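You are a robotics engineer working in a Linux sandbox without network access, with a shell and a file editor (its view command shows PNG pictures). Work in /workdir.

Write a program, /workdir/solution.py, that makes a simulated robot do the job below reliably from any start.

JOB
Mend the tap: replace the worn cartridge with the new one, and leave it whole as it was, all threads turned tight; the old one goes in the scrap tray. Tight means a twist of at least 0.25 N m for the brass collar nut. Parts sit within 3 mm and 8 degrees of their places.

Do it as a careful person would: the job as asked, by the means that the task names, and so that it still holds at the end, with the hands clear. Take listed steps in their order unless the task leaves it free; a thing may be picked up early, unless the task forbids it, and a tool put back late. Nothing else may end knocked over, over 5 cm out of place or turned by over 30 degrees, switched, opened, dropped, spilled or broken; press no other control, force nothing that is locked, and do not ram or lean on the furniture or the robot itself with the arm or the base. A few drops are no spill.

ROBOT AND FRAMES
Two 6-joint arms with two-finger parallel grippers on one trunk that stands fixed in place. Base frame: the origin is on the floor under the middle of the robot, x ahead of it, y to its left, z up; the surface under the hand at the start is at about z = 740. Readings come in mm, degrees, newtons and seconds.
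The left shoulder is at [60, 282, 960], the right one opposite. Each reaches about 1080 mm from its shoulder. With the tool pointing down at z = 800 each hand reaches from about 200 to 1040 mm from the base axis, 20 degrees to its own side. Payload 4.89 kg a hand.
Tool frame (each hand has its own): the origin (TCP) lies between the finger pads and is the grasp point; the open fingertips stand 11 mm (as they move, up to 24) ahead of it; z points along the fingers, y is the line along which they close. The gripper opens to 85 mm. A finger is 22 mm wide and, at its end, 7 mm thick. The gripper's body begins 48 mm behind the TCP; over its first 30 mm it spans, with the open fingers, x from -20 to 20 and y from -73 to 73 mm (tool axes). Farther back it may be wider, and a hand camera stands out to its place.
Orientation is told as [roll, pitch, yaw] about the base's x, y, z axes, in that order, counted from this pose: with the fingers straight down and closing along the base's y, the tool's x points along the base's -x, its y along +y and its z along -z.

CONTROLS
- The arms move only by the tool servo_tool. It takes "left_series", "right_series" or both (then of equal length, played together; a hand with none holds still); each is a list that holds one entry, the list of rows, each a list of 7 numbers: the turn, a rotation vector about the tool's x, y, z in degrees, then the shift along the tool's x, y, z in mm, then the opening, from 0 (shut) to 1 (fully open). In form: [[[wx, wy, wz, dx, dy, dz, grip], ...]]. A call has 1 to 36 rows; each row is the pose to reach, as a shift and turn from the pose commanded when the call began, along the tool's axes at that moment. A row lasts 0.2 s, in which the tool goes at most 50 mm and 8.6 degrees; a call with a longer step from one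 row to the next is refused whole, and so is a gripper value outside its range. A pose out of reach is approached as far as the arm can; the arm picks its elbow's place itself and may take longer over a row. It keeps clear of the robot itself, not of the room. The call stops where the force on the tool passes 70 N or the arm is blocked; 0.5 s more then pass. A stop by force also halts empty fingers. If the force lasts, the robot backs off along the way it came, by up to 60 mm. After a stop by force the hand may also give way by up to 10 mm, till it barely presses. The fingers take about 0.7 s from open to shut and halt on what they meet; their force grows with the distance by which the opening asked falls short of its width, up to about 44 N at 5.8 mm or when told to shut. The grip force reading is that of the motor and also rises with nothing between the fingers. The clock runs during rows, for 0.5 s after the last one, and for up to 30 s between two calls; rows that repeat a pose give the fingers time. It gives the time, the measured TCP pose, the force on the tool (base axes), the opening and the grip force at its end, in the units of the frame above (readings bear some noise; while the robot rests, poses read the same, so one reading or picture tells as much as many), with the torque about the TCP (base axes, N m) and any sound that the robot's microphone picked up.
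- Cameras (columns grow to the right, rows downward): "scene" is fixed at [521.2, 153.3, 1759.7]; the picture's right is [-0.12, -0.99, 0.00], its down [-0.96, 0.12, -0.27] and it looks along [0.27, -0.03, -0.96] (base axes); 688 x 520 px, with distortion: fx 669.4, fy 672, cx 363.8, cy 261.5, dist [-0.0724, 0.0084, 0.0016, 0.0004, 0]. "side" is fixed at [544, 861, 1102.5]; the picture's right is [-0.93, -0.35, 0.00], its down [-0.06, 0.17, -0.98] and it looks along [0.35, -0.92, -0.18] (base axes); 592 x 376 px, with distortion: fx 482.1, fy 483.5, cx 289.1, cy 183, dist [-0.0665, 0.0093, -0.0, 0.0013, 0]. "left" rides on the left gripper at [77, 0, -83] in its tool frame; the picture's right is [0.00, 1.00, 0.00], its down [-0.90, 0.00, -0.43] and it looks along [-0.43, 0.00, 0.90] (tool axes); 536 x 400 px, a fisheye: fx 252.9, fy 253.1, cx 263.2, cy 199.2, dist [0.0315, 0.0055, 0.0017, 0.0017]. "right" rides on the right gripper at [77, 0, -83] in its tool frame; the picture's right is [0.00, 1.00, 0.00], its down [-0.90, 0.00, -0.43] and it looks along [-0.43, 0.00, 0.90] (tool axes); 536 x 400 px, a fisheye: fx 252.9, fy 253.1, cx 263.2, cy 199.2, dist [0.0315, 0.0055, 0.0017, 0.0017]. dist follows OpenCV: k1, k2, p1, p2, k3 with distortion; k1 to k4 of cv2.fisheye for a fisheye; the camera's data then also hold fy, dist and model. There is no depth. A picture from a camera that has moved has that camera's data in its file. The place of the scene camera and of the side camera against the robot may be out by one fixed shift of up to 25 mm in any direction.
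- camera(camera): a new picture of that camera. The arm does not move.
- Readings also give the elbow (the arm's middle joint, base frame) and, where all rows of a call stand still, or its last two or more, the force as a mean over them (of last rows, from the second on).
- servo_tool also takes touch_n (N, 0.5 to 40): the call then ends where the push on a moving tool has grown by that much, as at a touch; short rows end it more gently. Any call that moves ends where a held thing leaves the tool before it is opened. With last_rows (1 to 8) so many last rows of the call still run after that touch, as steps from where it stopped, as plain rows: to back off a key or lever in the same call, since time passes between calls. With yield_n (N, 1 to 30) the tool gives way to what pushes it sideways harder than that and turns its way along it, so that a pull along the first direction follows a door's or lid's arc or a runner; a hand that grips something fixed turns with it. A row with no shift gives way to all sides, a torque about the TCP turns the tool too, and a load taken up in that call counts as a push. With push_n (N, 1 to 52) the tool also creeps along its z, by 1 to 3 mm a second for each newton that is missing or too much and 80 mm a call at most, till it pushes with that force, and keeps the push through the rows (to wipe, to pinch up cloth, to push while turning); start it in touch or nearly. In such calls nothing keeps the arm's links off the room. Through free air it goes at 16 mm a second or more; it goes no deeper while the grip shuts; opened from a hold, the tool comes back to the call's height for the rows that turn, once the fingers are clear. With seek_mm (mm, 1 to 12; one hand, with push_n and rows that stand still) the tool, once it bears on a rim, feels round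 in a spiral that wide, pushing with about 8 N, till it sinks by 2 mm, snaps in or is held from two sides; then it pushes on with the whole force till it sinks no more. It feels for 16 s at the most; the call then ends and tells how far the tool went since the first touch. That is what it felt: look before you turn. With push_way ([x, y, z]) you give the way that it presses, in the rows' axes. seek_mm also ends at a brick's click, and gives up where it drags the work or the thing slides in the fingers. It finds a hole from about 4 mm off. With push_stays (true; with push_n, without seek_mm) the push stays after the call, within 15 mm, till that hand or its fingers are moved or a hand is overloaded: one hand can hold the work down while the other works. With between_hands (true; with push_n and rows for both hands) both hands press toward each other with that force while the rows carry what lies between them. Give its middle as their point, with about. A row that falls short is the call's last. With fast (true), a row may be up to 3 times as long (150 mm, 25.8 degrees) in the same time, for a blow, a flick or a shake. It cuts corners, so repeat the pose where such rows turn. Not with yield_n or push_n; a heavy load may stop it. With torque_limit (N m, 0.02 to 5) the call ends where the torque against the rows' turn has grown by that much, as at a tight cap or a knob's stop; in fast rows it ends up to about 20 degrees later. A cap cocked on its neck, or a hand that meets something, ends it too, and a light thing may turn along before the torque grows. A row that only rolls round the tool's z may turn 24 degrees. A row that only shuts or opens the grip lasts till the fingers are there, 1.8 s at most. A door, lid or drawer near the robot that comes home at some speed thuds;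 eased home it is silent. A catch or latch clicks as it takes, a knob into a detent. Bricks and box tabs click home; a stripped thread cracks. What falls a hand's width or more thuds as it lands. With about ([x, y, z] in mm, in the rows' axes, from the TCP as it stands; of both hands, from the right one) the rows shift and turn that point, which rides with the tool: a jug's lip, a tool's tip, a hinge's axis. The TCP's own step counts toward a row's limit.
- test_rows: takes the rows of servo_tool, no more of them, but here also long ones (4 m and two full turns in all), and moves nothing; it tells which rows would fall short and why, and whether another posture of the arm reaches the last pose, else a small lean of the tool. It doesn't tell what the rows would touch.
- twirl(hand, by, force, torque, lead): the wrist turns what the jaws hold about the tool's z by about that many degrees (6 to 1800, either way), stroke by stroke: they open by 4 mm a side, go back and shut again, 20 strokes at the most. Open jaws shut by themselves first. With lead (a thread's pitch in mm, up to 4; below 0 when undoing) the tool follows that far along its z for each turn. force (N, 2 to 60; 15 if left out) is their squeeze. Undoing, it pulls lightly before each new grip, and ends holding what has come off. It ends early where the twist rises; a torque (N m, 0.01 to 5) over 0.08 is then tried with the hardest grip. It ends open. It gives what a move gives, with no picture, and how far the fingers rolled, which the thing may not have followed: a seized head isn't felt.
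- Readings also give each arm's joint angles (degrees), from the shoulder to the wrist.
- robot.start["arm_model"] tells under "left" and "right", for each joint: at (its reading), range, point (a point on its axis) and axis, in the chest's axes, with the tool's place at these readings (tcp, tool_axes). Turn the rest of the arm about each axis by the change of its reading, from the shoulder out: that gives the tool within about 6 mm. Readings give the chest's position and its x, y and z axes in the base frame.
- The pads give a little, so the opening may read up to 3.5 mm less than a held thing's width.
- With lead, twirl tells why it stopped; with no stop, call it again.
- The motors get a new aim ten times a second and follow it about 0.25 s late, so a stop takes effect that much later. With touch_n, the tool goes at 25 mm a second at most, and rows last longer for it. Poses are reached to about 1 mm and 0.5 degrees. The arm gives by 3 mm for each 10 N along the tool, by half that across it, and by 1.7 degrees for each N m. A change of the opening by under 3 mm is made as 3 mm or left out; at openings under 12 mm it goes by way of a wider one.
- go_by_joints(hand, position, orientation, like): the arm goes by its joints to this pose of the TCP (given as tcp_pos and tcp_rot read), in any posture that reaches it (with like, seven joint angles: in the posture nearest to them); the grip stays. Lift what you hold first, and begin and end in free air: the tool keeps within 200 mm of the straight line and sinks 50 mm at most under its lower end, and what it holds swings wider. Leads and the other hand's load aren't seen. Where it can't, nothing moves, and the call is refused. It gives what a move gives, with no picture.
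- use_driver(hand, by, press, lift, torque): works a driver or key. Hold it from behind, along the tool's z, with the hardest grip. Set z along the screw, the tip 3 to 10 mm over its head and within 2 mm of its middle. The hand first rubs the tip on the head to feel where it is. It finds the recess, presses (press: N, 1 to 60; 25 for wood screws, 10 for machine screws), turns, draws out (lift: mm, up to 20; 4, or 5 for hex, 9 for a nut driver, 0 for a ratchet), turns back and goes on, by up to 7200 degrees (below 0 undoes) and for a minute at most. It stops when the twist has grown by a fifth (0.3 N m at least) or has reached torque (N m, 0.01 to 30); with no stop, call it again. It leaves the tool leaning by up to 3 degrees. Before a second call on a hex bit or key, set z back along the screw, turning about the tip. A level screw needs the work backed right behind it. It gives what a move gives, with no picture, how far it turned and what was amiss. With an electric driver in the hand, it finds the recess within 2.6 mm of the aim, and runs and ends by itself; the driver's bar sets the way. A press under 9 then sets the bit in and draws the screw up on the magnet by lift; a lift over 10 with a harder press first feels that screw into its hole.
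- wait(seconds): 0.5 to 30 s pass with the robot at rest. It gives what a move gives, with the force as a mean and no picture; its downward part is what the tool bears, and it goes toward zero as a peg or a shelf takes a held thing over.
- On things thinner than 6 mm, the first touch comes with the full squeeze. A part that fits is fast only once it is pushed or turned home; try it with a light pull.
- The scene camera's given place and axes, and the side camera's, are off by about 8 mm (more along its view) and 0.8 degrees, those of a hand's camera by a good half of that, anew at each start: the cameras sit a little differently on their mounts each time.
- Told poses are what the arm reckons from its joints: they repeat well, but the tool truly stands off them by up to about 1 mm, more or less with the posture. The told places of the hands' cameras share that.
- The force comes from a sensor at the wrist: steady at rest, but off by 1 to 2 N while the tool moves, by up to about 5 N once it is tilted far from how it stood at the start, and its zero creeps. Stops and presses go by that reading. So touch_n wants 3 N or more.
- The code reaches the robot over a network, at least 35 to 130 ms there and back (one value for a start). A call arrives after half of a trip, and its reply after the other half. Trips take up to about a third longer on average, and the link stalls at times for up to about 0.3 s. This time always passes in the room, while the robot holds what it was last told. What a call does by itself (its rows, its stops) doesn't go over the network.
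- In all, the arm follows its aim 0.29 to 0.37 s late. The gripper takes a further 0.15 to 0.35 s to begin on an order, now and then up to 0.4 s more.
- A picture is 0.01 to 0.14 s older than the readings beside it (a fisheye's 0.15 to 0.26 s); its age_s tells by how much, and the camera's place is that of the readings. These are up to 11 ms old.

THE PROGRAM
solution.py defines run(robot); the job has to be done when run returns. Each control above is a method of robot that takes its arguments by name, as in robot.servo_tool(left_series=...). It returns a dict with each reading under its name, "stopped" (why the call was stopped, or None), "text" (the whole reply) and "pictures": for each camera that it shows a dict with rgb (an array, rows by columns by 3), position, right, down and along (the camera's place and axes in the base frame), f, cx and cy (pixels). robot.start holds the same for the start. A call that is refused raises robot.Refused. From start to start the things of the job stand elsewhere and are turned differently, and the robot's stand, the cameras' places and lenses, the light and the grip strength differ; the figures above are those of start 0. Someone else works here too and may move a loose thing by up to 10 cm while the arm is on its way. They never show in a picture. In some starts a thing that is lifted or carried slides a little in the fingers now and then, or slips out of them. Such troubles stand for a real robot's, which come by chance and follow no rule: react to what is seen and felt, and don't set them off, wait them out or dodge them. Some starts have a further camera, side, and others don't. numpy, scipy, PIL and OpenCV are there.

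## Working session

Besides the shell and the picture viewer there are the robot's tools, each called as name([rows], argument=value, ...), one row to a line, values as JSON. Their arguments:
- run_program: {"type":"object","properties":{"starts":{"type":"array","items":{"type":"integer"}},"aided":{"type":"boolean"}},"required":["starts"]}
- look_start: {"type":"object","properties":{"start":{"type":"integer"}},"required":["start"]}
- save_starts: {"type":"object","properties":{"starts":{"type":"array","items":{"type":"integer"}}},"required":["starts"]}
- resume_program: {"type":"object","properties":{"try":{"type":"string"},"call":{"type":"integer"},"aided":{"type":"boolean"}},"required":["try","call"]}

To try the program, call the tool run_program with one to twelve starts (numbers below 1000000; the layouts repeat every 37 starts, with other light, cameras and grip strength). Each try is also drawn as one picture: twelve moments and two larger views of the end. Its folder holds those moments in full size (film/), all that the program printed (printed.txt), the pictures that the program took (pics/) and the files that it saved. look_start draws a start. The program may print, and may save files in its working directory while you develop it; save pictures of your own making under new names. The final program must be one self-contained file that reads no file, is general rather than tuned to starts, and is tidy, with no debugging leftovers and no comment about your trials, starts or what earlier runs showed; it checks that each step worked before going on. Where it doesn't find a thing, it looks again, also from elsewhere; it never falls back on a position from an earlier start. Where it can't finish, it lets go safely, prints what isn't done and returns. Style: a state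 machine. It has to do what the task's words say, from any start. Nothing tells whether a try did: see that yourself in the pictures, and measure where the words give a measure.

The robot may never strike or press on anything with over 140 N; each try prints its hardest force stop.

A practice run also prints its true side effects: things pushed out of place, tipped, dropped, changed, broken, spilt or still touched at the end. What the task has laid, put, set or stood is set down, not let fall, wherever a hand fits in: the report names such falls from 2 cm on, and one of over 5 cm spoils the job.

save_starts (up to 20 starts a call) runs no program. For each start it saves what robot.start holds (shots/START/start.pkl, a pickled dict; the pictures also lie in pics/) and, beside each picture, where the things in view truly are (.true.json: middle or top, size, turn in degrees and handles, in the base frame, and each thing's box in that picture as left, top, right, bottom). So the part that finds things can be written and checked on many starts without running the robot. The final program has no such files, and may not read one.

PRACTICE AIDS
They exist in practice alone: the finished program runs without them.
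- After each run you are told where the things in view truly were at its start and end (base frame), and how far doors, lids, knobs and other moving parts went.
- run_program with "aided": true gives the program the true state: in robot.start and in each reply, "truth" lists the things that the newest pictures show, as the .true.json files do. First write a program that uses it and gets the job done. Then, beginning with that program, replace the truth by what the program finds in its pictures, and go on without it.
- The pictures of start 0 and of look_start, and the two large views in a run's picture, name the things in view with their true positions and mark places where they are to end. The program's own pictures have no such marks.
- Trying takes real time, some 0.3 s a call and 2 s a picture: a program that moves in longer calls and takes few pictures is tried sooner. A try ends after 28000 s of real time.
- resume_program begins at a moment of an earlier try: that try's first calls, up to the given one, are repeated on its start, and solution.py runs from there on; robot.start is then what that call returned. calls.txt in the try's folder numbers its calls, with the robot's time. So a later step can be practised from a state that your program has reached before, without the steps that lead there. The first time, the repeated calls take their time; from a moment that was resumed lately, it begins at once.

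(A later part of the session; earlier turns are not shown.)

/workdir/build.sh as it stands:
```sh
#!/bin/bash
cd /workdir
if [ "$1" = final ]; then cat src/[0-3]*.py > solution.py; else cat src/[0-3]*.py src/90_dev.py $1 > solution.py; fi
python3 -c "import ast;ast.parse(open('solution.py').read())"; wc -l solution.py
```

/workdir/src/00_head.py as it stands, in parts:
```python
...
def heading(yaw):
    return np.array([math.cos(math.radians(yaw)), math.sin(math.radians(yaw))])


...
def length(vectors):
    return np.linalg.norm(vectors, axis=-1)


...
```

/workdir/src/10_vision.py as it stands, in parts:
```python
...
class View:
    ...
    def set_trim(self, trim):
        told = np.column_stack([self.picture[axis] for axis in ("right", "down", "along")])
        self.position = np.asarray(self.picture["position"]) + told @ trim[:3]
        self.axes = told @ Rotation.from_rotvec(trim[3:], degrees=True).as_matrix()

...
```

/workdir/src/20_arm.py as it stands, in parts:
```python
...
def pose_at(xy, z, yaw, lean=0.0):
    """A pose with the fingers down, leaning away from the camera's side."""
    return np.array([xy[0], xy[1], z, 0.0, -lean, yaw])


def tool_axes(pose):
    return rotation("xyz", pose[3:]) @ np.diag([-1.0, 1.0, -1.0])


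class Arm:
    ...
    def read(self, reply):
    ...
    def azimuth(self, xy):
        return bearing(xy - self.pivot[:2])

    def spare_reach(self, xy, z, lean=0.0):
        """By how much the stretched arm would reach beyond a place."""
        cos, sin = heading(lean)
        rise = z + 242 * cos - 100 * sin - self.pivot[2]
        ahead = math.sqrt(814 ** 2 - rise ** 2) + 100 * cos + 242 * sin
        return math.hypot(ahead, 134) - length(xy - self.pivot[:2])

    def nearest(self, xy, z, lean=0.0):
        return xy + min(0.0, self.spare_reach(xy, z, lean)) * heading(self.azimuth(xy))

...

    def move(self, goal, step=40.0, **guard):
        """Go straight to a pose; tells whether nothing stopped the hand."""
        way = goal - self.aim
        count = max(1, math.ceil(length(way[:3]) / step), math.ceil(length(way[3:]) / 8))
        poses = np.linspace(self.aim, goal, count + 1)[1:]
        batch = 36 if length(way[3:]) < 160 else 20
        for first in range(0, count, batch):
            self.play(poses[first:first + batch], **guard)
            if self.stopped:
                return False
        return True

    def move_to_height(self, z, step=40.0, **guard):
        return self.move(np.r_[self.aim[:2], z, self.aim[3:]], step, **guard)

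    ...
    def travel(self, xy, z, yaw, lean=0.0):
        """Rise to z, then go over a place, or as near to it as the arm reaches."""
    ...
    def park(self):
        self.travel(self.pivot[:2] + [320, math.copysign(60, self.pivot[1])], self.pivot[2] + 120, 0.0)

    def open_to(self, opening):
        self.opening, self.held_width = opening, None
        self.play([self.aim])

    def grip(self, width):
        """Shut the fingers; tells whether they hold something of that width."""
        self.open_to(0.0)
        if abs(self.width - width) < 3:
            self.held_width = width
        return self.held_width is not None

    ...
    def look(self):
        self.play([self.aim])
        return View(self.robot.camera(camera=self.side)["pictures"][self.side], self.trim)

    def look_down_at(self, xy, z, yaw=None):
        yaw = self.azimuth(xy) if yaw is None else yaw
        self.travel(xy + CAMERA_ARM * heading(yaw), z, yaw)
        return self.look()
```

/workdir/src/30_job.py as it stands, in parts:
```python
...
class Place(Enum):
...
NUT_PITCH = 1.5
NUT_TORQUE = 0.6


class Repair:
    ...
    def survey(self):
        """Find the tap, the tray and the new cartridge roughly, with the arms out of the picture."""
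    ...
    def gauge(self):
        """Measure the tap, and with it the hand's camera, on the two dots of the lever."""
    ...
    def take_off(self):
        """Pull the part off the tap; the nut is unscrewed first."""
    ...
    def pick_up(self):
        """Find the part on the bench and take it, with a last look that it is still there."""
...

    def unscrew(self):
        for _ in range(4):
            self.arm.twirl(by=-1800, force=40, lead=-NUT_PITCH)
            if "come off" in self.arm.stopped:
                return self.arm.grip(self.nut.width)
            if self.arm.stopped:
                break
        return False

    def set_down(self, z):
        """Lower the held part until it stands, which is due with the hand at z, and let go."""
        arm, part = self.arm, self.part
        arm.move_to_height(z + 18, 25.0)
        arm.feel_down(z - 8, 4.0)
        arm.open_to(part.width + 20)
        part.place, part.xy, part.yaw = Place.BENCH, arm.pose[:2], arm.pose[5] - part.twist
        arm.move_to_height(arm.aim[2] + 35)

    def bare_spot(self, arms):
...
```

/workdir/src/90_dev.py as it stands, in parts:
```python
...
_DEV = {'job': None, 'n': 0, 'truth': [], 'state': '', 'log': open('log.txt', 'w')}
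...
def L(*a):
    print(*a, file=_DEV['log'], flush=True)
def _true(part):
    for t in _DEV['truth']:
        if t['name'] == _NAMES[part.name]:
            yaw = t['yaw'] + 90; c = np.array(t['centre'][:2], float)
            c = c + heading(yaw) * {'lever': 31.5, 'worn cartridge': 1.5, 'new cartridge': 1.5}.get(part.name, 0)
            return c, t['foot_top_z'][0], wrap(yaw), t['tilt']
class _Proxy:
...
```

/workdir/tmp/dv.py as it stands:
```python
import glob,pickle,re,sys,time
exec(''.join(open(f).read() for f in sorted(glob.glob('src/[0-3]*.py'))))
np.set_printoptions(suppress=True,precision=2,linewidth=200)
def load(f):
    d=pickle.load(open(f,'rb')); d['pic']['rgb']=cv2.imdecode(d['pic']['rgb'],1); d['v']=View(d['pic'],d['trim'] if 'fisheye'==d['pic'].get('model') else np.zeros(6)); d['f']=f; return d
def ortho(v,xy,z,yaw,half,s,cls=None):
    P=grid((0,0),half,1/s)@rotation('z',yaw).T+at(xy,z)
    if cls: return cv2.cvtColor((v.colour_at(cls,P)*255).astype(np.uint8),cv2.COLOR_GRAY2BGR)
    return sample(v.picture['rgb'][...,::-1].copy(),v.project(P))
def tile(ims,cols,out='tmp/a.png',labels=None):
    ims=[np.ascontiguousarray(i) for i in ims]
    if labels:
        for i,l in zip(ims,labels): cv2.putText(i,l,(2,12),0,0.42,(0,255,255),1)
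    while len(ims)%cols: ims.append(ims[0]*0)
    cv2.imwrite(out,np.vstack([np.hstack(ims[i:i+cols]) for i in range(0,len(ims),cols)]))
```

```bash
cd /workdir; cat > lg <<'E'
#!/bin/bash
# lg dir from-pattern nlines [grep -v pattern]
awk -v p="$2" '$0~p{f=1} f' runs/$1/log.txt | grep -v "${4:- look\|settle\|PIC\|travel<}" | sed 's/np.float64//g; s/array//g; s/Sighting//; s/stopped in row [0-9]* (\w* hand): //; s/\(\.[0-9][0-9]\)[0-9]\+/\1/g; s/  */ /g' | cut -c1-${W:-230} | head -$3
E
chmod +x lg; for s in 5 11 23; do echo S$s; ./lg 014_start$s "== TAKE_OFF collar" 200 | grep "twirl\|feel_foot 8" | head -9; done; echo; for d in runs/014*; do ./lg ${d#runs/} "== TIGHTEN" 5 | grep twirl | sed 's/.*| part//' | tr '\n' ';'; echo; done; ./lg 014_start18 "== PICK_UP collar" 22 "settle\|travel<\| look<"
```

```text
S5
 feel_foot 828.3
 85 t222 l twirl<unscrew {'by': -1800} [800.6 218.3 855.1] [ 0.2 0.6 141.7] F [ 0 -1 0] Tz 0.01 w 71.6 | part x0.9 y-0.2 h23.1 yaw0 tilt0 foot832 {'fingers rolled': -850.0, 'strokes': 6}
 86 t301 l twirl<unscrew {'by': -1800} [800.1 218.7 858.3] [-1. -0.7 22.7] F [1 0 0] Tz 0.01 w 71.9 | part x0.0 y0.3 h25.3 yaw-19 tilt0 foot833 {'fingers rolled': -597.0, 'strokes': 6}
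 87 t366 l twirl<unscrew {'by': -1800} [800. 218.7 860.3] [-1.4 -0.2 39.7] F [0 0 1] Tz 0.01 w 72.8 | part x0.2 y0.2 h27.3 yaw-66 tilt0 foot833 {'fingers rolled': -358.0, 'strokes': 7}
 88 t401 l twirl<unscrew {'by': -1800} [799.7 218.6 861. ] [-0.8 0. 47.6] F [0 0 0] Tz 0.02 w 71.9 | part x0.5 y0.0 h28.0 yaw-75 tilt0 foot833 it turns too hard, or the strokes slip, at about 1.14 N m {'fingers rolled': -60.0, 'st
 feel_foot 832.8
 99 t455 l twirl<unscrew {'by': -1800} [799.6 218.2 857.1] [-0.3 0.2 24.6] F [ 0 -1 0] Tz 0.01 w 73.2 | part x0.7 y0.6 h24.1 yaw-52 tilt0 foot833 it turns too hard, or the strokes slip, at about 1.17 N m {'fingers rolled': -68.0, 
 feel_foot 832.8
110 t520 l twirl<unscrew {'by': -1800} [800.4 218.7 862.8] [ 0.1 0.2 142.4] F [ 0 0 -1] Tz 0.0 w 48.7 | part x0.5 y0.0 h24.8 yaw4 tilt0 foot838 it has come off its thread and is still held {'fingers rolled': -312.0, 'strokes': 6}
S11
 feel_foot 828.19
 85 t210 l twirl<unscrew {'by': -1800} [836.2 224. 857.4] [ -0.4 0.1 145.5] F [0 0 0] Tz 0.0 w 71.5 | part x0.2 y0.1 h25.4 yaw-0 tilt0 foot832 {'fingers rolled': -860.0, 'strokes': 6}
 86 t274 l twirl<unscrew {'by': -1800} [836.4 224.2 859.6] [ 0.1 -0.1 149. ] F [0 0 1] Tz 0.02 w 71.5 | part x0.2 y0.4 h26.6 yaw161 tilt0 foot833 {'fingers rolled': -541.0, 'strokes': 6}
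 87 t309 l twirl<unscrew {'by': -1800} [836.4 224.1 859.8] [ 0. 0.1 -40.3] F [0 0 1] Tz 0.0 w 71.9 | part x-0.2 y-0.3 h26.8 yaw-11 tilt0 foot833 it turns too hard, or the strokes slip, at about 1.20 N m {'fingers rolled': -52.0, '
 feel_foot 832.5
 98 t342 l twirl<unscrew {'by': -1800} [836. 224.2 856.7] [ 0.1 0.1 24.3] F [1 1 1] Tz 0.02 w 73.3 | part x-0.1 y-0.2 h23.7 yaw-76 tilt0 foot833 it turns too hard, or the strokes slip, at about 1.21 N m {'fingers rolled': -19.0, '
 feel_foot 832.5
109 t374 l twirl<unscrew {'by': -1800} [836. 224.3 856.6] [ 0.1 0.1 24.4] F [0 0 1] Tz 0.0 w 73.3 | part x-0.1 y-0.3 h23.6 yaw-74 tilt0 foot833 it turns too hard, or the strokes slip, at about 1.25 N m {'fingers rolled': -19.0, 's
 feel_foot 832.69
S23
 feel_foot 827.4
 85 t218 l twirl<unscrew {'by': -1800} [825.6 336.4 855.2] [ -0.2 -0.6 159.2] F [ 0 -2 1] Tz -0.02 w 71.6 | part x-0.2 y-0.7 h23.2 yaw-0 tilt0 foot832 {'fingers rolled': -870.0, 'strokes': 6}
 86 t283 l twirl<unscrew {'by': -1800} [826.2 336.5 857.4] [ 0.2 -0.2 163.2] F [0 0 0] Tz -0.01 w 72.1 | part x0.3 y-0.4 h24.4 yaw164 tilt0 foot833 {'fingers rolled': -541.0, 'strokes': 6}
 87 t345 l twirl<unscrew {'by': -1800} [826. 336.5 858.3] [ -0.3 0.1 -50.6] F [0 0 1] Tz 0.01 w 73.3 | part x-0.4 y0.3 h25.3 yaw16 tilt0 foot833 it turns too hard, or the strokes slip, at about 1.19 N m {'fingers rolled': -207.0, 
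 feel_foot 831.9
 98 t400 l twirl<unscrew {'by': -1800} [826.3 336.4 855.8] [-0.1 0. 17.7] F [-1 -1 1] Tz 0.01 w 72.1 | part x-0.1 y0.7 h22.8 yaw-52 tilt0 foot833 it turns too hard, or the strokes slip, at about 1.22 N m {'fingers rolled': -60.0, 
 feel_foot 831.9
109 t454 l twirl<unscrew {'by': -1800} [826.1 336.6 856.3] [ 0. 0. 16.8] F [-1 -1 1] Tz 0.01 w 72.1 | part x0.0 y0.4 h23.3 yaw-50 tilt0 foot833 it turns too hard, or the strokes slip, at about 1.25 N m {'fingers rolled': -61.0, 's
 feel_foot 832.1


 x0.9 y0.7 h25.3 yaw-180 tilt0 foot828 {'fingers rolled': 1030.0, 'strokes': 7}; x-0.8 y-0.6 h24.9 yaw-60 tilt0 foot828 the twist at the wrist rose to the torque asked for {'fingers rolled': 39.0, 'stroke;
 x0.6 y0.9 h26.3 yaw178 tilt0 foot828 {'fingers rolled': 1060.0, 'strokes': 7}; x-0.3 y-0.9 h26.7 yaw-2 tilt0 foot828 the twist at the wrist rose to the torque asked for {'fingers rolled': 17.0, 'stroke;



 x0.2 y0.6 h24.4 yaw-19 tilt0 foot828 {'fingers rolled': 1050.0, 'strokes': 7}; x0.1 y-0.5 h24.3 yaw98 tilt0 foot828 the twist at the wrist rose to the torque asked for {'fingers rolled': 27.0, 'strokes;
 x-0.9 y-0.2 h24.1 yaw-180 tilt0 foot828 {'fingers rolled': 1020.0, 'strokes': 7}; x-0.4 y0.3 h24.1 yaw2 tilt0 foot828 the twist at the wrist rose to the torque asked for {'fingers rolled': 61.0, 'strokes';
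 x-0.6 y-0.8 h25.8 yaw-179 tilt0 foot828 {'fingers rolled': 1060.0, 'strokes': 7}; x0.2 y1.0 h25.7 yaw-3 tilt0 foot828 the twist at the wrist rose to the torque asked for {'fingers rolled': 18.0, 'strokes';
 x-0.1 y-0.4 h25.6 yaw-178 tilt0 foot828 {'fingers rolled': 1070.0, 'strokes': 7}; x-0.3 y0.3 h25.8 yaw0 tilt0 foot828 the twist at the wrist rose to the torque asked for {'fingers rolled': 7.0, 'strokes':;
 x0.4 y0.4 h25.8 yaw180 tilt0 foot828 {'fingers rolled': 1070.0, 'strokes': 7}; x-0.5 y-0.2 h26.0 yaw-2 tilt0 foot828 the twist at the wrist rose to the torque asked for {'fingers rolled': 8.0, 'strokes';
 x-0.2 y-0.2 h26.5 yaw136 tilt0 foot828 {'fingers rolled': 1060.0, 'strokes': 7}; x0.3 y0.3 h26.5 yaw-46 tilt0 foot828 the twist at the wrist rose to the torque asked for {'fingers rolled': 17.0, 'strokes':;
== PICK_UP collar nut
 PIC 196_find_collar (([737., 26.]), 740.0, 6.0, 0)
 match ['NUT_LOOK'] (xy=([738.4, 27.3]), yaw=(0.0), score=0.88)
 match ['NUT_LOOK'] (xy=([738.4, 27.3]), yaw=(0.0), score=0.87)
 trace_upright ['NUT_EDGES'] (xy=([737.32, 26.15]), yaw=(-41.38), score=1.0)
 choose_grip ((6.19), 70.4)
199 t438 l pick_up [737.9 25.9 790.6] [-0.1 -0.1 6.3] F [0 0 0] Tz -0.01 w 71.3 | part x56.8 y-6.2 h50.6 yaw-3 tilt0 foot740 
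 PIC 201_pick_up_collar (([795., 26.]), 740.0, 3.0, 0)
 match ['NUT_LOOK'] (xy=([763.32, 39.15]), yaw=(0.0), score=0.62)
== PICK_UP collar nut
 PIC 205_find_collar (([795., 26.]), 740.0, 3.0, 0)
 match ['NUT_LOOK'] (xy=([794.32, 27.15]), yaw=(0.0), score=0.99)
 PIC 208_find_collar (([795., 26.]), 740.0, 3.0, 0)
 match ['NUT_LOOK'] (xy=([796.32, 28.15]), yaw=(0.0), score=0.97)
 match ['NUT_LOOK'] (xy=([795.92, 27.75]), yaw=(0.0), score=0.97)
 trace_upright ['NUT_EDGES'] (xy=([795.12, 26.66]), yaw=(-41.65), score=1.0)
 choose_grip ((6.19), 70.4)
211 t450 l pick_up [794.8 26.8 791.1] [0. 0.1 6.1] F [0 0 0] Tz 0.01 w 71.3 | part x0.1 y-0.8 h51.1 yaw-3 tilt0 foot740 
 PIC 213_pick_up_collar (([795., 26.]), 740.0, 3.0, 0)
 match ['NUT_LOOK'] (xy=([795.12, 26.66]), yaw=(0.0), score=0.96)
214 t453 l feel_down<pick_up {'touch_n': 5.0} [794.7 26.6 763.9] [0. 0.1 6.1] F [0 0 1] Tz -0.01 w 71.3 | part x0.2 y-0.6 h23.9 yaw-3 tilt0 foot740 
215 t456 l open_to<grip [794.6 26.6 764. ] [0. 0.1 6.1] F [-1 0 1] Tz 0.0 w 48.9 | part x0.3 y-0.6 h24.0 yaw-3 tilt0 foot740 
```

```bash
cd /workdir; for d in runs/01[34]*; do echo -n "$d "; grep -B5 -m1 lug_sighting $d/log.txt | grep "PIC\|lug" | sed 's/np.float64//g; s/array//g; s/Sighting//; s/\(\.[0-9][0-9]\)[0-9]\+/\1/g; s/  */ /g' | tr '\n' ' '; echo; done; W=170 ./lg 014_start29 "== FIT new" 14;  W=170 ./lg 014_start34 "== FIT new" 6; W=150 ./lg 014_start6 "== FIT dome" 18 "settle\|travel<\| look<"
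```

```text
runs/013_start0  PIC 162_find_new (([774.62, 61.41]), 740.0, -157.0, 0)  lug_sighting [] (xy=([775.28, 62.3 ]), yaw=-159.0, score=0.12) 
runs/013_start1  PIC 136_find_new (([ 737.42, -120.49]), 740.0, -19.0, 0)  lug_sighting [] (xy=([ 736.72, -120.14]), yaw=-19.0, score=0.77) 
runs/013_start12  PIC 130_find_new (([713.97, 41.5 ]), 740.0, 91.0, 0)  lug_sighting [] (xy=([714.92, 41.24]), yaw=92.0, score=0.13) 
runs/013_start3  PIC 128_find_new (([531.66, 25.65]), 740.0, -64.0, 0)  lug_sighting [] (xy=([531.3 , 25.41]), yaw=-65.0, score=0.48) 
runs/014_start11 
runs/014_start14  PIC 129_find_new (([ 890.37, -335.61]), 740.0, -24.0, 0)  lug_sighting [] (xy=([ 889.91, -334.65]), yaw=-24.0, score=0.80) 
runs/014_start18  PIC 162_find_new (([801.79, 131.73]), 740.0, -58.0, 0)  lug_sighting [] (xy=([801.96, 131.71]), yaw=-58.0, score=0.76) 
runs/014_start23 
runs/014_start26 
runs/014_start29  PIC 128_find_new (([736.18, 120.74]), 740.0, -123.0, 0)  lug_sighting [] (xy=([735.38, 120.43]), yaw=0.0, score=0.0) 
runs/014_start31  PIC 129_find_new (([718.51, 120.82]), 740.0, -173.0, 0)  lug_sighting [] (xy=([718.88, 120.05]), yaw=-152.0, score=0.25) 
runs/014_start34  PIC 130_find_new (([ 764.74, -232.82]), 740.0, -147.0, 0)  lug_sighting [] (xy=([ 764.18, -233.46]), yaw=0.0, score=0.0) 
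runs/014_start36  PIC 162_find_new (([630.82, -30.08]), 740.0, 142.0, 0)  lug_sighting [] (xy=([630.18, -30.65]), yaw=141.0, score=0.16) 
runs/014_start5  PIC 152_find_new (([905. , 243.89]), 740.0, -48.0, 0)  lug_sighting [] (xy=([902.84, 243.45]), yaw=-50.0, score=0.53) 
runs/014_start6  PIC 147_find_new (([613.85, 88.96]), 740.0, 140.0, 0)  lug_sighting [] (xy=([614.01, 88.94]), yaw=140.0, score=0.77) 
runs/014_start7  PIC 131_find_new (([ 865.31, -119.47]), 740.0, -78.0, 0)  lug_sighting [] (xy=([ 857.21, -121.78]), yaw=-82.0, score=0.58) 
== FIT new cartridge
144 t316 l fit [888.3 99.9 926.4] [ 0.1 0.1 -1.5] F [0 0 0] Tz 0.01 w 24.3 | part x0.8 y0.9 h63.4 yaw-122 tilt0 foot863 
145 t319 l feel_down<fit {'touch_n': 6.0} [888.5 99.8 896. ] [ 0.1 0.1 -1.5] F [ 0 0 -3] Tz 0.02 w 24.3 | part x0.6 y1.0 h63.0 yaw-122 tilt0 foot833 TOUCH 
146 t320 l fit [888.7 99.6 901.8] [ 0.1 0.1 -1.5] F [0 0 0] Tz 0.02 w 24.3 | part x1.4 y1.2 h62.8 yaw-122 tilt0 foot839 
147 t321 l fit [889.6 99.8 901.4] [ 0.1 0.1 -1.5] F [0 0 0] Tz 0.02 w 24.3 | part x1.5 y1.0 h63.4 yaw-122 tilt0 foot838 
148 t322 l feel_down<fit {'touch_n': 6.0} [889.1 100.1 896.6] [ 0.1 0.3 -1.5] F [-1 0 -4] Tz 0.02 w 24.3 | part x1.0 y0.7 h63.6 yaw-122 tilt1 foot833 TOUCH 
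149 t323 l fit [890.3 99.7 903.2] [ 0.2 0.1 -1.5] F [ 0 0 -1] Tz 0.01 w 24.3 | part x0.8 y1.1 h63.2 yaw-122 tilt0 foot840 
150 t324 l fit [887.2 99.7 902.9] [ 0.1 0.1 -1.5] F [0 0 0] Tz 0.02 w 24.3 | part x0.9 y1.1 h62.9 yaw-122 tilt0 foot840 
151 t326 l feel_down<fit {'touch_n': 6.0} [887.4 99.6 892.7] [ 0.1 0.1 -1.5] F [ 1 0 -4] Tz 0.05 w 24.3 | part x0.8 y0.2 h62.7 yaw-122 tilt0 foot830 TOUCH 
152 t332 l feel_down<fit {'touch_n': 35} [887. 98.7 873.4] [ 0.5 -0.6 -1.5] F [-6 0 26] Tz 0.07 w 24.3 | part x1.1 y1.1 h63.4 yaw-122 tilt1 foot810 
153 t334 l open_to<fit [887.1 98.6 873.4] [ 0.6 -0.5 -1.5] F [0 0 1] Tz 0.03 w 45.2 | part x1.0 y1.2 h63.4 yaw-122 tilt1 foot810 
== CHECK_SEAT new cartridge
157 t338 l open_to<feel_foot [888.1 99.6 926.6] [ 0.1 0. -1.5] F [0 0 1] Tz 0.03 w 0.0 | part x0.1 y0.2 h116.6 yaw-122 tilt1 foot810 
158 t342 l feel_down<feel_foot {'touch_n': 5.0} [888.2 99.5 904.3] [ 0.1 0. -1.5] F [-1 0 2] Tz 0.04 w 0.0 | part x1.0 y0.3 h94.3 yaw-122 tilt1 foot810 TOUCH 
== FIT new cartridge
146 t330 r fit [747.7 -73.5 926. ] [ 0.1 -0.2 -12.3] F [ 1 0 -1] Tz 0.01 w 24.4 | part x0.9 y0.2 h62.0 yaw-148 tilt0 foot864 
147 t334 r feel_down<fit {'touch_n': 6.0} [748. -73.2 897. ] [ 0.1 -0.2 -12.3] F [1 0 1] Tz 0.02 w 24.4 | part x0.6 y-0.2 h62.0 yaw-148 tilt0 foot835 TOUCH 
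148 t335 r fit [748. -73.2 900.9] [ 0.2 -0.3 -12.3] F [0 0 0] Tz 0.0 w 24.4 | part x0.6 y-0.2 h61.9 yaw-148 tilt0 foot839 
149 t336 r fit [749.6 -73.6 901. ] [ 0.1 -0.2 -12.3] F [-1 0 -1] Tz 0.0 w 24.4 | part x0.9 y0.3 h62.0 yaw-148 tilt0 foot839 
150 t337 r feel_down<fit {'touch_n': 6.0} [748.8 -73.6 899. ] [ 0.1 -0.1 -12.3] F [-1 0 0] Tz 0.01 w 24.4 | part x0.8 y0.3 h62.0 yaw-148 tilt0 foot837 TOUCH 
== FIT dome cover
== RECOVER dome cover
251 t586 l open_to<recover [696.3 24.2 925.9] [ 0.1 0. -4.6] F [0 0 0] Tz 0.0 w 74.8 | part x-76.0 y-6.3 h185.9 yaw-35 tilt0 foot740 
== PICK_UP dome cover
 PIC 254_find_dome (([620., 24.]), 740.0, -40.0, 0)
 match ['DOME_LOOK'] (xy=([705.6, 2.5]), yaw=(0.0), score=0.69)
 match ['DOME_LOOK'] (xy=([708.4, 5.3]), yaw=(0.0), score=0.73)
 trace_upright ['DOME_EDGES'] (xy=([707.88, 4.89]), yaw=(-34.67), score=0.23)
 choose_grip ((65.5), 66.0)
257 t594 l pick_up [707.6 5.1 804.7] [ 0.1 -0.1 65.5] F [0 0 0] Tz 0.0 w 65.5 | part x-19.1 y87.6 h64.7 yaw-106 tilt0 foot740 
 PIC 259_pick_up_dome (([620., 24.]), 740.0, -40.0, 0)
 match ['DOME_LOOK'] (xy=([709.88, -3.11]), yaw=(0.0), score=0.73)
== PICK_UP dome cover
 PIC 263_find_dome (([620., 24.]), 740.0, -40.0, 0)
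 match ['DOME_LOOK'] (xy=([704.88, 2.89]), yaw=(0.0), score=0.70)
 match ['DOME_LOOK'] (xy=([707.68, 5.69]), yaw=(0.0), score=0.74)
 trace_upright ['DOME_EDGES'] (xy=([706.88, 5.39]), yaw=(-32.41), score=0.19)
 choose_grip ((65.5), 66.0)
```

```bash
cd /workdir && python3 - <<'E'
s=open('src/20_arm.py').read()
s=s.replace('''        count = max(1, math.ceil(length(way[:3]) / step), math.ceil(length(way[3:]) / 8))
        poses = np.linspace(self.aim, goal, count + 1)[1:]
        batch = 36 if length(way[3:]) < 160 else 20
''','''        count = max(1, math.ceil(length(way[:3]) / step), math.ceil(length(way[3:]) / turn))
        poses = np.linspace(self.aim, goal, count + 1)[1:]
        batch = 36 if length(way[3:]) < 170 else min(36, int(170 / turn))
''').replace("def move(self, goal, step=40.0, **guard):","def move(self, goal, step=40.0, turn=8.0, **guard):")
open('src/20_arm.py','w').write(s)
s=open('src/30_job.py').read()
a=s.index('    def unscrew(self):'); b=s.index('    def set_down')
s=s[:a]+'''    def unscrew(self):
        """Turn the gripped nut back under a light pull until it comes away; tells whether it did."""
        arm, z = self.arm, self.arm.aim[2]
        middle = arm.azimuth(self.tap.xy)
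        for _ in range(8):
            z += NUT_PITCH * (middle + STROKE / 2 - arm.aim[5]) / 360
            arm.move(pose_at(self.tap.xy, z + 2, middle + STROKE / 2), turn=20.0, torque_limit=2.5)
            if arm.move_to_height(z + 10, 2.0, touch_n=12):
                return True
            arm.open_to(self.nut.width + 12)
            arm.move(pose_at(self.tap.xy, z, middle - STROKE / 2), turn=20.0)
            if not arm.grip(self.nut.width):
                break
        return False

'''+s[b:]
s=s.replace("NUT_TORQUE = 0.6\n","NUT_TORQUE = 0.6\nSTROKE = 300.0              # turn of the wrist with one grip on the nut\n")
open('src/30_job.py','w').write(s)
E
cat > exp10.py <<'E'

DEV_PICS=False
def run(robot):
    import random
    job=_DEV['job']=Repair(_Proxy(robot)); job.survey(); job.gauge(); arm=job.arm
    rnd=random.Random(int(abs(robot.start['left_tcp_pos'][0])*10))
    for part in job.parts:
        job.part=part; job.goal=Place.BENCH
        if part is job.new:
            if arm.spare_reach(part.xy,850)<10: break
            job.pick_up(); a,b=part.xy,job.tap.xy
        else:
            job.take_off(); a,b=job.tap.xy,(job.bare_spot([arm]) if part is not job.worn else arm.nearest(job.tray.xy,926))
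        if not arm.held_width: print('no hold',part.name); break
        arm.travel(a,926,job.tap.yaw); arm.held_width=None
        n=math.ceil(length(b-a)/40); poses=np.linspace(arm.aim,pose_at(b,926,job.tap.yaw),n+1)[1:]
        k=rnd.randint(0,n); poses=[arm.aim]*2+list(poses); ax=tool_axes(arm.aim)
        rows=[[0,0,0,*((p[:3]-arm.aim[:3])@ax).tolist(),(part.width+8)/85 if i>=k else 0] for i,p in enumerate(poses)]
        arm.read(job.robot.servo_tool(**{arm.side+'_series':[rows]})); arm.aim=arm.pose; arm.open_to(85); robot.wait(seconds=2)
        arm.look(); tr=_true(part)
        if not tr: arm.park(); job.robot.camera(camera='scene'); tr=_true(part)
        if not tr: print(part.name,'LOST'); part.place=Place.TRAY; continue
        part.place,part.xy=Place.BENCH,tr[0]
        arm.look_down_at(part.xy,926); tr=_true(part) or tr
        d=tr[0]-job.tap.xy
        L('DROP',part.name.split()[0],'%d/%d'%(k,n),'at %d,%d'%(d@heading(job.tap.yaw),d@heading(job.tap.yaw+90)),'tilt',tr[3],'foot',tr[1],'spare %d'%arm.spare_reach(tr[0],790),'n',_DEV['n'])
    arm.park(); job.robot.camera(camera='scene')
E
./build.sh exp10.py; cat > tmp/x.py <<'E'
exec(open('tmp/dv.py').read())
ims=[];lb=[]
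for r in sorted(glob.glob('runs/01[34]*')):
    fs=sorted(glob.glob(r+'/*pick_up_new.pkl'))
    if not fs: continue
    f=[g for g in sorted(glob.glob(r+'/*_new.pkl')) if g<fs[0]][-1]
    d=load(f); d['v'].set_trim(load(fs[0])['trim']); c,z,yaw,_=d['tr']
    ims.append(np.vstack([ortho(d['v'],c,z+36,0,32,3.5),ortho(d['v'],c,z+36,0,32,3.5,'warm')])); lb.append(r[9:])
tile(ims,7,labels=lb)
E
python3 tmp/x.py
```

```text
948 solution.py
```

View /workdir/tmp/a.png

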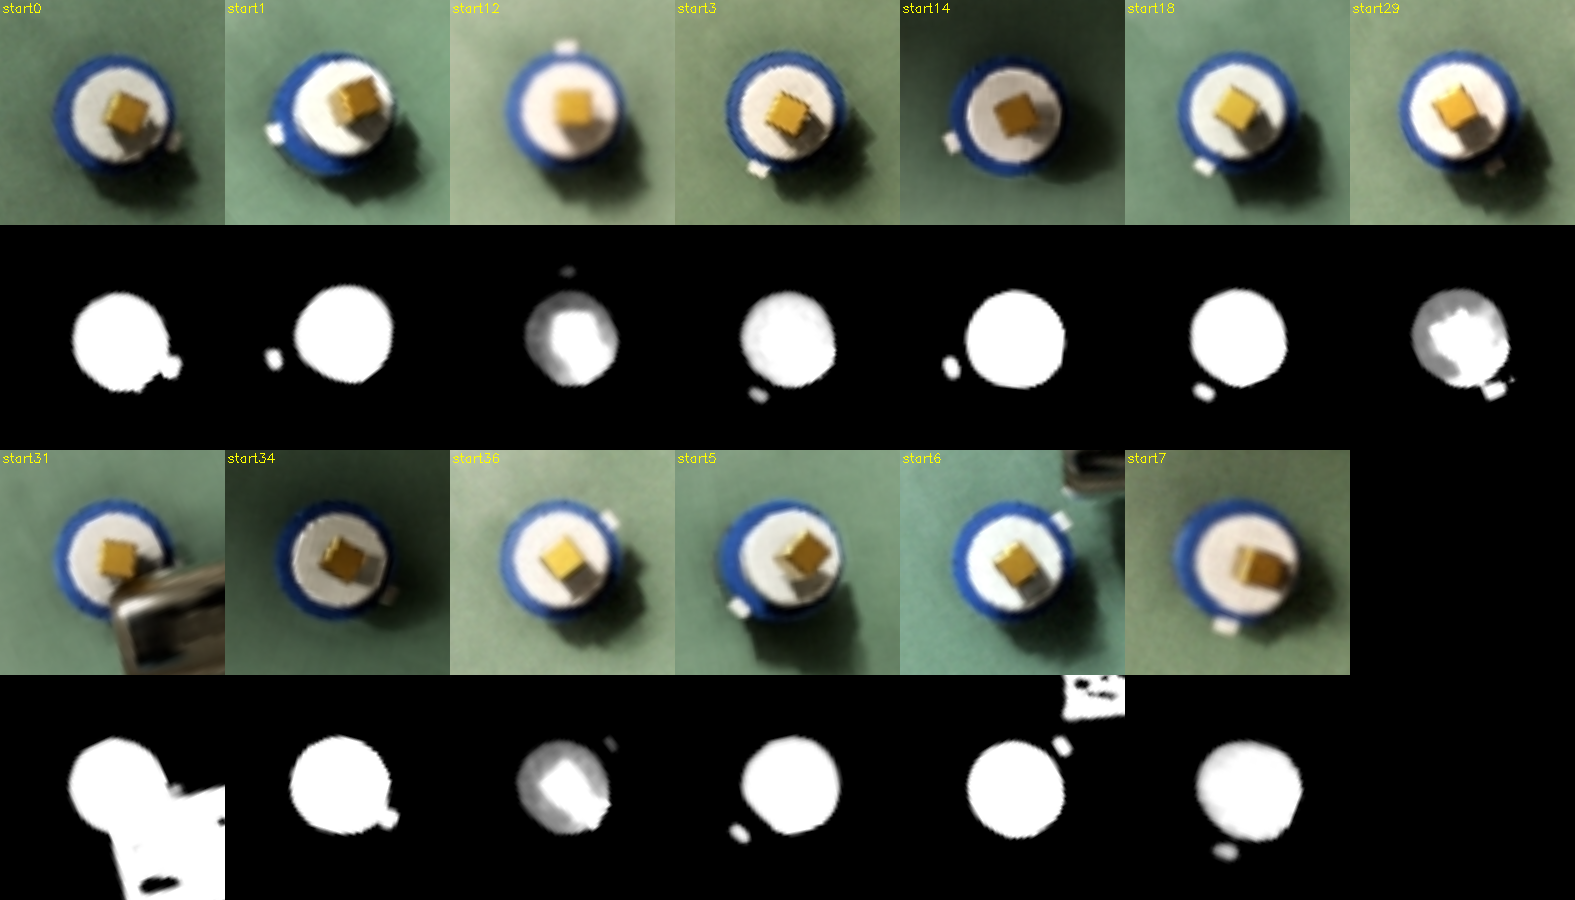

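run_program(starts=[5,11,23,2,4,8,9,10,13,15,16,17], aided=true)

```text
start 5: the program ran to its end; ended at 313 s after 167 calls; force stops 0; side effects: mixer dome on the floor; mixer lever on the floor; mixer worn was dropped, not set down; mixer nut was dropped, not set down; mixer lever was dropped, not set down; picture: runs/015_start5/film.png
truly, at the start (base frame, mm): new cartridge middle [904.0, 245.0, 775.0], turned -138.0 degrees; chrome dome cover middle [800.0, 219.0, 844.0], turned -77.0 degrees; chrome tap lever middle [769.0, 213.0, 875.0], turned -77.0 degrees; scrap tray inside top [788.0, -39.0, 744.0], turned 132.0 degrees
truly, at the end (base frame, mm): 
stop ring LOST
collar nut LOST
worn cartridge LOST
new cartridge LOST

start 11: the program ran to its end; ended at 275 s after 168 calls; force stops 0; side effects: mixer worn was dropped, not set down; picture: runs/015_start11/film.png
truly, at the start (base frame, mm): new cartridge middle [933.0, 195.0, 775.0], turned -25.0 degrees; chrome dome cover middle [836.0, 224.0, 844.0], turned -84.0 degrees; chrome tap lever middle [805.0, 220.0, 875.0], turned -84.0 degrees; scrap tray inside top [852.0, -20.0, 744.0], turned -150.0 degrees
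truly, at the end (base frame, mm): new cartridge middle [932.0, 197.0, 775.0], turned -120.0 degrees; red stop ring middle [783.0, 38.0, 744.0], turned -45.0 degrees; brass collar nut middle [831.0, 174.0, 772.0], turned 3.0 degrees; chrome dome cover middle [736.0, 28.0, 756.0], turned -79.0 degrees; chrome tap lever middle [466.0, 150.0, 758.0], turned 178.0 degrees; worn cartridge middle [834.0, 149.0, 761.0], turned -104.0 degrees; scrap tray inside top [852.0, -20.0, 744.0], turned -150.0 degrees

start 23: the program ran to its end; ended at 299 s after 167 calls; force stops 0; side effects: mixer worn was dropped, not set down; picture: runs/015_start23/film.png
truly, at the start (base frame, mm): new cartridge middle [828.0, 214.0, 775.0], turned -63.0 degrees; chrome dome cover middle [826.0, 337.0, 844.0], turned -80.0 degrees; chrome tap lever middle [795.0, 331.0, 875.0], turned -80.0 degrees; scrap tray inside top [967.0, 64.0, 744.0], turned -106.0 degrees
truly, at the end (base frame, mm): 
dome cover LOST
stop ring LOST
collar nut LOST
worn cartridge LOST
new cartridge LOST

start 2: the program ran to its end; ended at 304 s after 168 calls; force stops 0; side effects: mixer worn was dropped, not set down; picture: runs/015_start2/film.png
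truly, at the start (base frame, mm): new cartridge middle [588.0, -63.0, 775.0], turned 8.0 degrees; chrome dome cover middle [756.0, 66.0, 844.0], turned -101.0 degrees; chrome tap lever middle [725.0, 72.0, 875.0], turned -101.0 degrees; scrap tray inside top [718.0, -126.0, 744.0], turned 17.0 degrees; scrap tray middle [718.0, -126.0, 751.0], turned 17.0 degrees
truly, at the end (base frame, mm): 
stop ring LOST
collar nut LOST
worn cartridge LOST
new cartridge LOST

start 4: the program ran to its end; ended at 291 s after 168 calls; force stops 0; side effects: none; picture: runs/015_start4/film.png
truly, at the start (base frame, mm): new cartridge middle [751.0, 117.0, 775.0], turned 65.0 degrees; chrome dome cover middle [792.0, 288.0, 844.0], turned -83.0 degrees; chrome tap lever middle [761.0, 284.0, 875.0], turned -83.0 degrees; scrap tray inside top [889.0, -52.0, 744.0], turned -106.0 degrees
truly, at the end (base frame, mm): 
stop ring LOST
collar nut LOST
worn cartridge LOST
new cartridge LOST

start 8: the program ran to its end; ended at 276 s after 169 calls; force stops 0; side effects: mixer worn was dropped, not set down; picture: runs/015_start8/film.png
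truly, at the start (base frame, mm): new cartridge middle [511.0, 259.0, 775.0], turned -56.0 degrees; chrome dome cover middle [683.0, 330.0, 844.0], turned -79.0 degrees; chrome tap lever middle [652.0, 324.0, 875.0], turned -79.0 degrees; scrap tray inside top [737.0, 3.0, 744.0], turned -55.0 degrees; scrap tray middle [737.0, 3.0, 751.0], turned -55.0 degrees
truly, at the end (base frame, mm): new cartridge middle [506.0, 258.0, 775.0], turned -82.0 degrees; red stop ring middle [635.0, 403.0, 749.0], turned 62.0 degrees; brass collar nut middle [679.0, 446.0, 748.0], turned 40.0 degrees; chrome dome cover middle [570.0, 367.0, 756.0], turned -82.0 degrees; chrome tap lever middle [590.0, 228.0, 754.0], turned -158.0 degrees; worn cartridge middle [677.0, 70.0, 759.0], turned 122.0 degrees; scrap tray inside top [737.0, 3.0, 744.0], turned -55.0 degrees

start 9: the program ran to its end; ended at 117 s after 70 calls; force stops 0; side effects: none; picture: runs/015_start9/film.png
truly, at the start (base frame, mm): new cartridge middle [792.0, -103.0, 775.0], turned -144.0 degrees; chrome dome cover middle [786.0, 111.0, 844.0], turned -91.0 degrees; chrome tap lever middle [755.0, 111.0, 875.0], turned -91.0 degrees; scrap tray inside top [740.0, -254.0, 744.0], turned -103.0 degrees; scrap tray middle [740.0, -254.0, 751.0], turned -103.0 degrees
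truly, at the end (base frame, mm): new cartridge middle [792.0, -103.0, 775.0], turned -144.0 degrees; red stop ring middle [786.0, 111.0, 849.0], turned -91.0 degrees; chrome dome cover middle [786.0, 111.0, 844.0], turned -91.0 degrees; chrome tap lever middle [743.0, 50.0, 762.0], turned 99.0 degrees; worn cartridge middle [785.0, 111.0, 841.0], turned -91.0 degrees; scrap tray inside top [740.0, -254.0, 744.0], turned -103.0 degrees
no hold stop ring

start 10: the program ran to its end; ended at 78 s after 50 calls; force stops 0; side effects: none; picture: runs/015_start10/film.png
truly, at the start (base frame, mm): new cartridge middle [608.0, -71.0, 775.0], turned 94.0 degrees; chrome dome cover middle [736.0, 117.0, 844.0], turned -90.0 degrees; chrome tap lever middle [705.0, 117.0, 875.0], turned -90.0 degrees; scrap tray inside top [809.0, -215.0, 744.0], turned -118.0 degrees
truly, at the end (base frame, mm): new cartridge middle [608.0, -71.0, 775.0], turned 94.0 degrees; chrome dome cover middle [736.0, 117.0, 844.0], turned -90.0 degrees; chrome tap lever middle [704.0, 117.0, 876.0], turned -90.0 degrees; scrap tray inside top [809.0, -215.0, 744.0], turned -118.0 degrees
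no hold dome cover

start 13: the program ran to its end; ended at 275 s after 168 calls; force stops 0; side effects: mixer worn was dropped, not set down; picture: runs/015_start13/film.png
truly, at the start (base frame, mm): new cartridge middle [737.0, 114.0, 775.0], turned 66.0 degrees; chrome dome cover middle [723.0, 278.0, 844.0], turned -85.0 degrees; chrome tap lever middle [692.0, 276.0, 875.0], turned -85.0 degrees; scrap tray inside top [652.0, -77.0, 744.0], turned -57.0 degrees; scrap tray middle [652.0, -77.0, 751.0], turned -57.0 degrees
truly, at the end (base frame, mm): new cartridge middle [731.0, 171.0, 775.0], turned -146.0 degrees; red stop ring middle [767.0, 375.0, 744.0], turned 98.0 degrees; brass collar nut middle [532.0, 503.0, 748.0], turned 104.0 degrees; chrome dome cover middle [684.0, 433.0, 756.0], turned -99.0 degrees; chrome tap lever middle [565.0, 149.0, 751.0], turned 9.0 degrees; worn cartridge middle [736.0, 51.0, 759.0], turned -102.0 degrees; scrap tray inside top [652.0, -77.0, 744.0], turned -57.0 degrees

start 15: the program ran to its end; ended at 296 s after 170 calls; force stops 0; side effects: mixer dome on the floor; mixer worn was dropped, not set down; picture: runs/015_start15/film.png
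truly, at the start (base frame, mm): new cartridge middle [773.0, 236.0, 775.0], turned 121.0 degrees; chrome dome cover middle [880.0, 144.0, 844.0], turned -92.0 degrees; chrome tap lever middle [849.0, 145.0, 875.0], turned -92.0 degrees; scrap tray inside top [821.0, -112.0, 744.0], turned -69.0 degrees
truly, at the end (base frame, mm): 
dome cover LOST
stop ring LOST
collar nut LOST
worn cartridge LOST
new cartridge LOST

start 16: the program ran to its end; ended at 114 s after 69 calls; force stops 0; side effects: none; picture: runs/015_start16/film.png
truly, at the start (base frame, mm): new cartridge middle [803.0, 163.0, 775.0], turned -69.0 degrees; chrome dome cover middle [797.0, 304.0, 844.0], turned -75.0 degrees; chrome tap lever middle [766.0, 296.0, 875.0], turned -75.0 degrees; scrap tray inside top [816.0, -40.0, 744.0], turned -89.0 degrees
truly, at the end (base frame, mm): new cartridge middle [807.0, 157.0, 775.0], turned -72.0 degrees; red stop ring middle [797.0, 304.0, 849.0], turned -75.0 degrees; chrome dome cover middle [797.0, 304.0, 844.0], turned -76.0 degrees; chrome tap lever middle [845.0, 200.0, 751.0], turned -117.0 degrees; worn cartridge middle [795.0, 304.0, 841.0], turned -75.0 degrees; scrap tray inside top [816.0, -40.0, 744.0], turned -89.0 degrees
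no hold stop ring

start 17: the program crashed; ended at 239 s after 137 calls; force stops 1, the hardest at 100 N; side effects: mixer worn is still touched; picture: runs/015_start17/film.png
truly, at the start (base frame, mm): new cartridge middle [690.0, 50.0, 775.0], turned -178.0 degrees; chrome dome cover middle [719.0, 192.0, 844.0], turned -80.0 degrees; chrome tap lever middle [688.0, 187.0, 875.0], turned -80.0 degrees; scrap tray inside top [791.0, -97.0, 744.0], turned -68.0 degrees; tap leaflet middle [930.0, 248.0, 873.0], turned -85.0 degrees
truly, at the end (base frame, mm): new cartridge middle [690.0, 50.0, 775.0], turned -178.0 degrees; red stop ring middle [660.0, 387.0, 744.0], turned -90.0 degrees; brass collar nut middle [719.0, 192.0, 841.0], turned 23.0 degrees; chrome dome cover middle [516.0, 134.0, 756.0], turned -19.0 degrees; chrome tap lever middle [564.0, 70.0, 751.0], turned 101.0 degrees; worn cartridge middle [717.0, 192.0, 845.0], turned -87.0 degrees; scrap tray inside top [791.0, -97.0, 744.0], turned -68.0 degrees; tap leaflet middle [930.0, 248.0, 873.0], turned -85.0 degrees; scrap tray middle [791.0, -97.0, 751.0], turned -68.0 degrees
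Traceback (most recent call last):
  File "solution.py", line 934, in run
    job.take_off(); a,b=job.tap.xy,(job.bare_spot([arm]) if part is not job.worn else arm.nearest(job.tray.xy,926))
    ~~~~~~~~~~~~^^
  File "solution.py", line 906, in wrapped
    r = f(s, *a, **k)
  File "solution.py", line 585, in take_off
    raise Stuck(f"the {part.name} does not come off")
<run_path>.Stuck: the worn cartridge does not come off
```

```bash
cd /workdir; grep DROP runs/015*/log.txt | sed 's/runs.015_start//; s/.log.txt:DROP//' | sort -k2,2 -s | paste - - | column -t -s$'\t'; W=170 ./lg 015_start11 "== TAKE_OFF collar" 50 "look\|settle\|PIC\|travel<\|open_to" | grep "unscrew" | grep "w 4"
```

```text
 82 t139 l unscrew<take_off {'torque_limit': 2.5} [836.3 224.3 852.6] [ 0. 0. 135.8] F [ 0 0 -4] Tz -0.03 w 48.4 | part x0.0 y0.4 h23.6 yaw0 tilt0 foot829 
 83 t140 l unscrew<take_off {'touch_n': 12} [836.3 224.3 852.6] [ 0. 0. 135.8] F [-3 0 -1] Tz 0.05 w 48.4 | part x0.0 y0.4 h23.6 yaw0 tilt0 foot829 TOUCH 
 88 t150 l unscrew<take_off {'torque_limit': 2.5} [836.2 224.3 853.8] [-0.2 -0.1 -4.1] F [ 0 0 -2] Tz -0.02 w 49.3 | part x-0.2 y-0.3 h24.8 yaw-60 tilt0 foot829 
 89 t152 l unscrew<take_off {'torque_limit': 2.5} [836.2 224.2 854.4] [ -0.2 0. 135.9] F [ 1 -1 -6] Tz -0.04 w 49.3 | part x0.0 y0.3 h24.4 yaw-60 tilt0 foot830 
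 90 t154 l unscrew<take_off {'touch_n': 12} [836.2 224.2 854.4] [ -0.2 0. 135.9] F [-2 0 -4] Tz 0.02 w 49.3 | part x0.0 y0.3 h24.4 yaw-60 tilt0 foot830 TOUCH 
 95 t164 l unscrew<take_off {'torque_limit': 2.5} [836.4 224.2 855.4] [ 0. 0. -4.3] F [ 0 -1 -2] Tz -0.05 w 49.3 | part x-0.4 y-0.2 h24.4 yaw-120 tilt0 foot831 
 96 t166 l unscrew<take_off {'torque_limit': 2.5} [836.2 224.1 855.9] [ 0. 0.1 135.6] F [ 0 0 -5] Tz -0.05 w 49.3 | part x0.1 y0.2 h24.9 yaw-120 tilt0 foot831 
 97 t168 l unscrew<take_off {'touch_n': 12} [836.2 224.1 855.9] [ 0. 0.1 135.6] F [-3 0 -4] Tz 0.0 w 49.3 | part x0.1 y0.2 h24.9 yaw-120 tilt0 foot831 TOUCH 
102 t178 l unscrew<take_off {'torque_limit': 2.5} [836. 224.1 856.7] [-0.1 -0.1 -4. ] F [ 0 0 -2] Tz -0.04 w 48.4 | part x0.0 y-0.1 h24.7 yaw-180 tilt0 foot832 
103 t180 l unscrew<take_off {'torque_limit': 2.5} [836.3 224. 857. ] [ -0.1 -0.1 135.6] F [ 0 0 -6] Tz -0.04 w 48.4 | part x0.2 y0.2 h25.0 yaw179 tilt0 foot832 
104 t181 l unscrew<take_off {'touch_n': 12} [836.3 224. 857. ] [ -0.1 -0.1 135.6] F [-3 0 -4] Tz 0.02 w 48.4 | part x0.2 y0.2 h25.0 yaw179 tilt0 foot832 TOUCH 
109 t191 l unscrew<take_off {'torque_limit': 2.5} [836.2 224.3 858.3] [ 0.1 0. -4. ] F [ 0 -1 -1] Tz 0.0 w 49.3 | part x-0.2 y-0.3 h25.3 yaw120 tilt0 foot833 
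110 t193 l unscrew<take_off {'torque_limit': 2.5} [836.1 224.2 859.6] [ 0.2 0. 135.9] F [1 0 0] Tz 0.0 w 49.3 | part x0.7 y0.9 h25.6 yaw119 tilt0 foot834 
111 t195 l unscrew<take_off {'touch_n': 12} [836.3 224.1 868.2] [ 0.2 0. 135.8] F [ 1 0 -1] Tz -0.01 w 49.3 | part x0.9 y1.0 h25.2 yaw119 tilt0 foot843 bash: column: command not found
```

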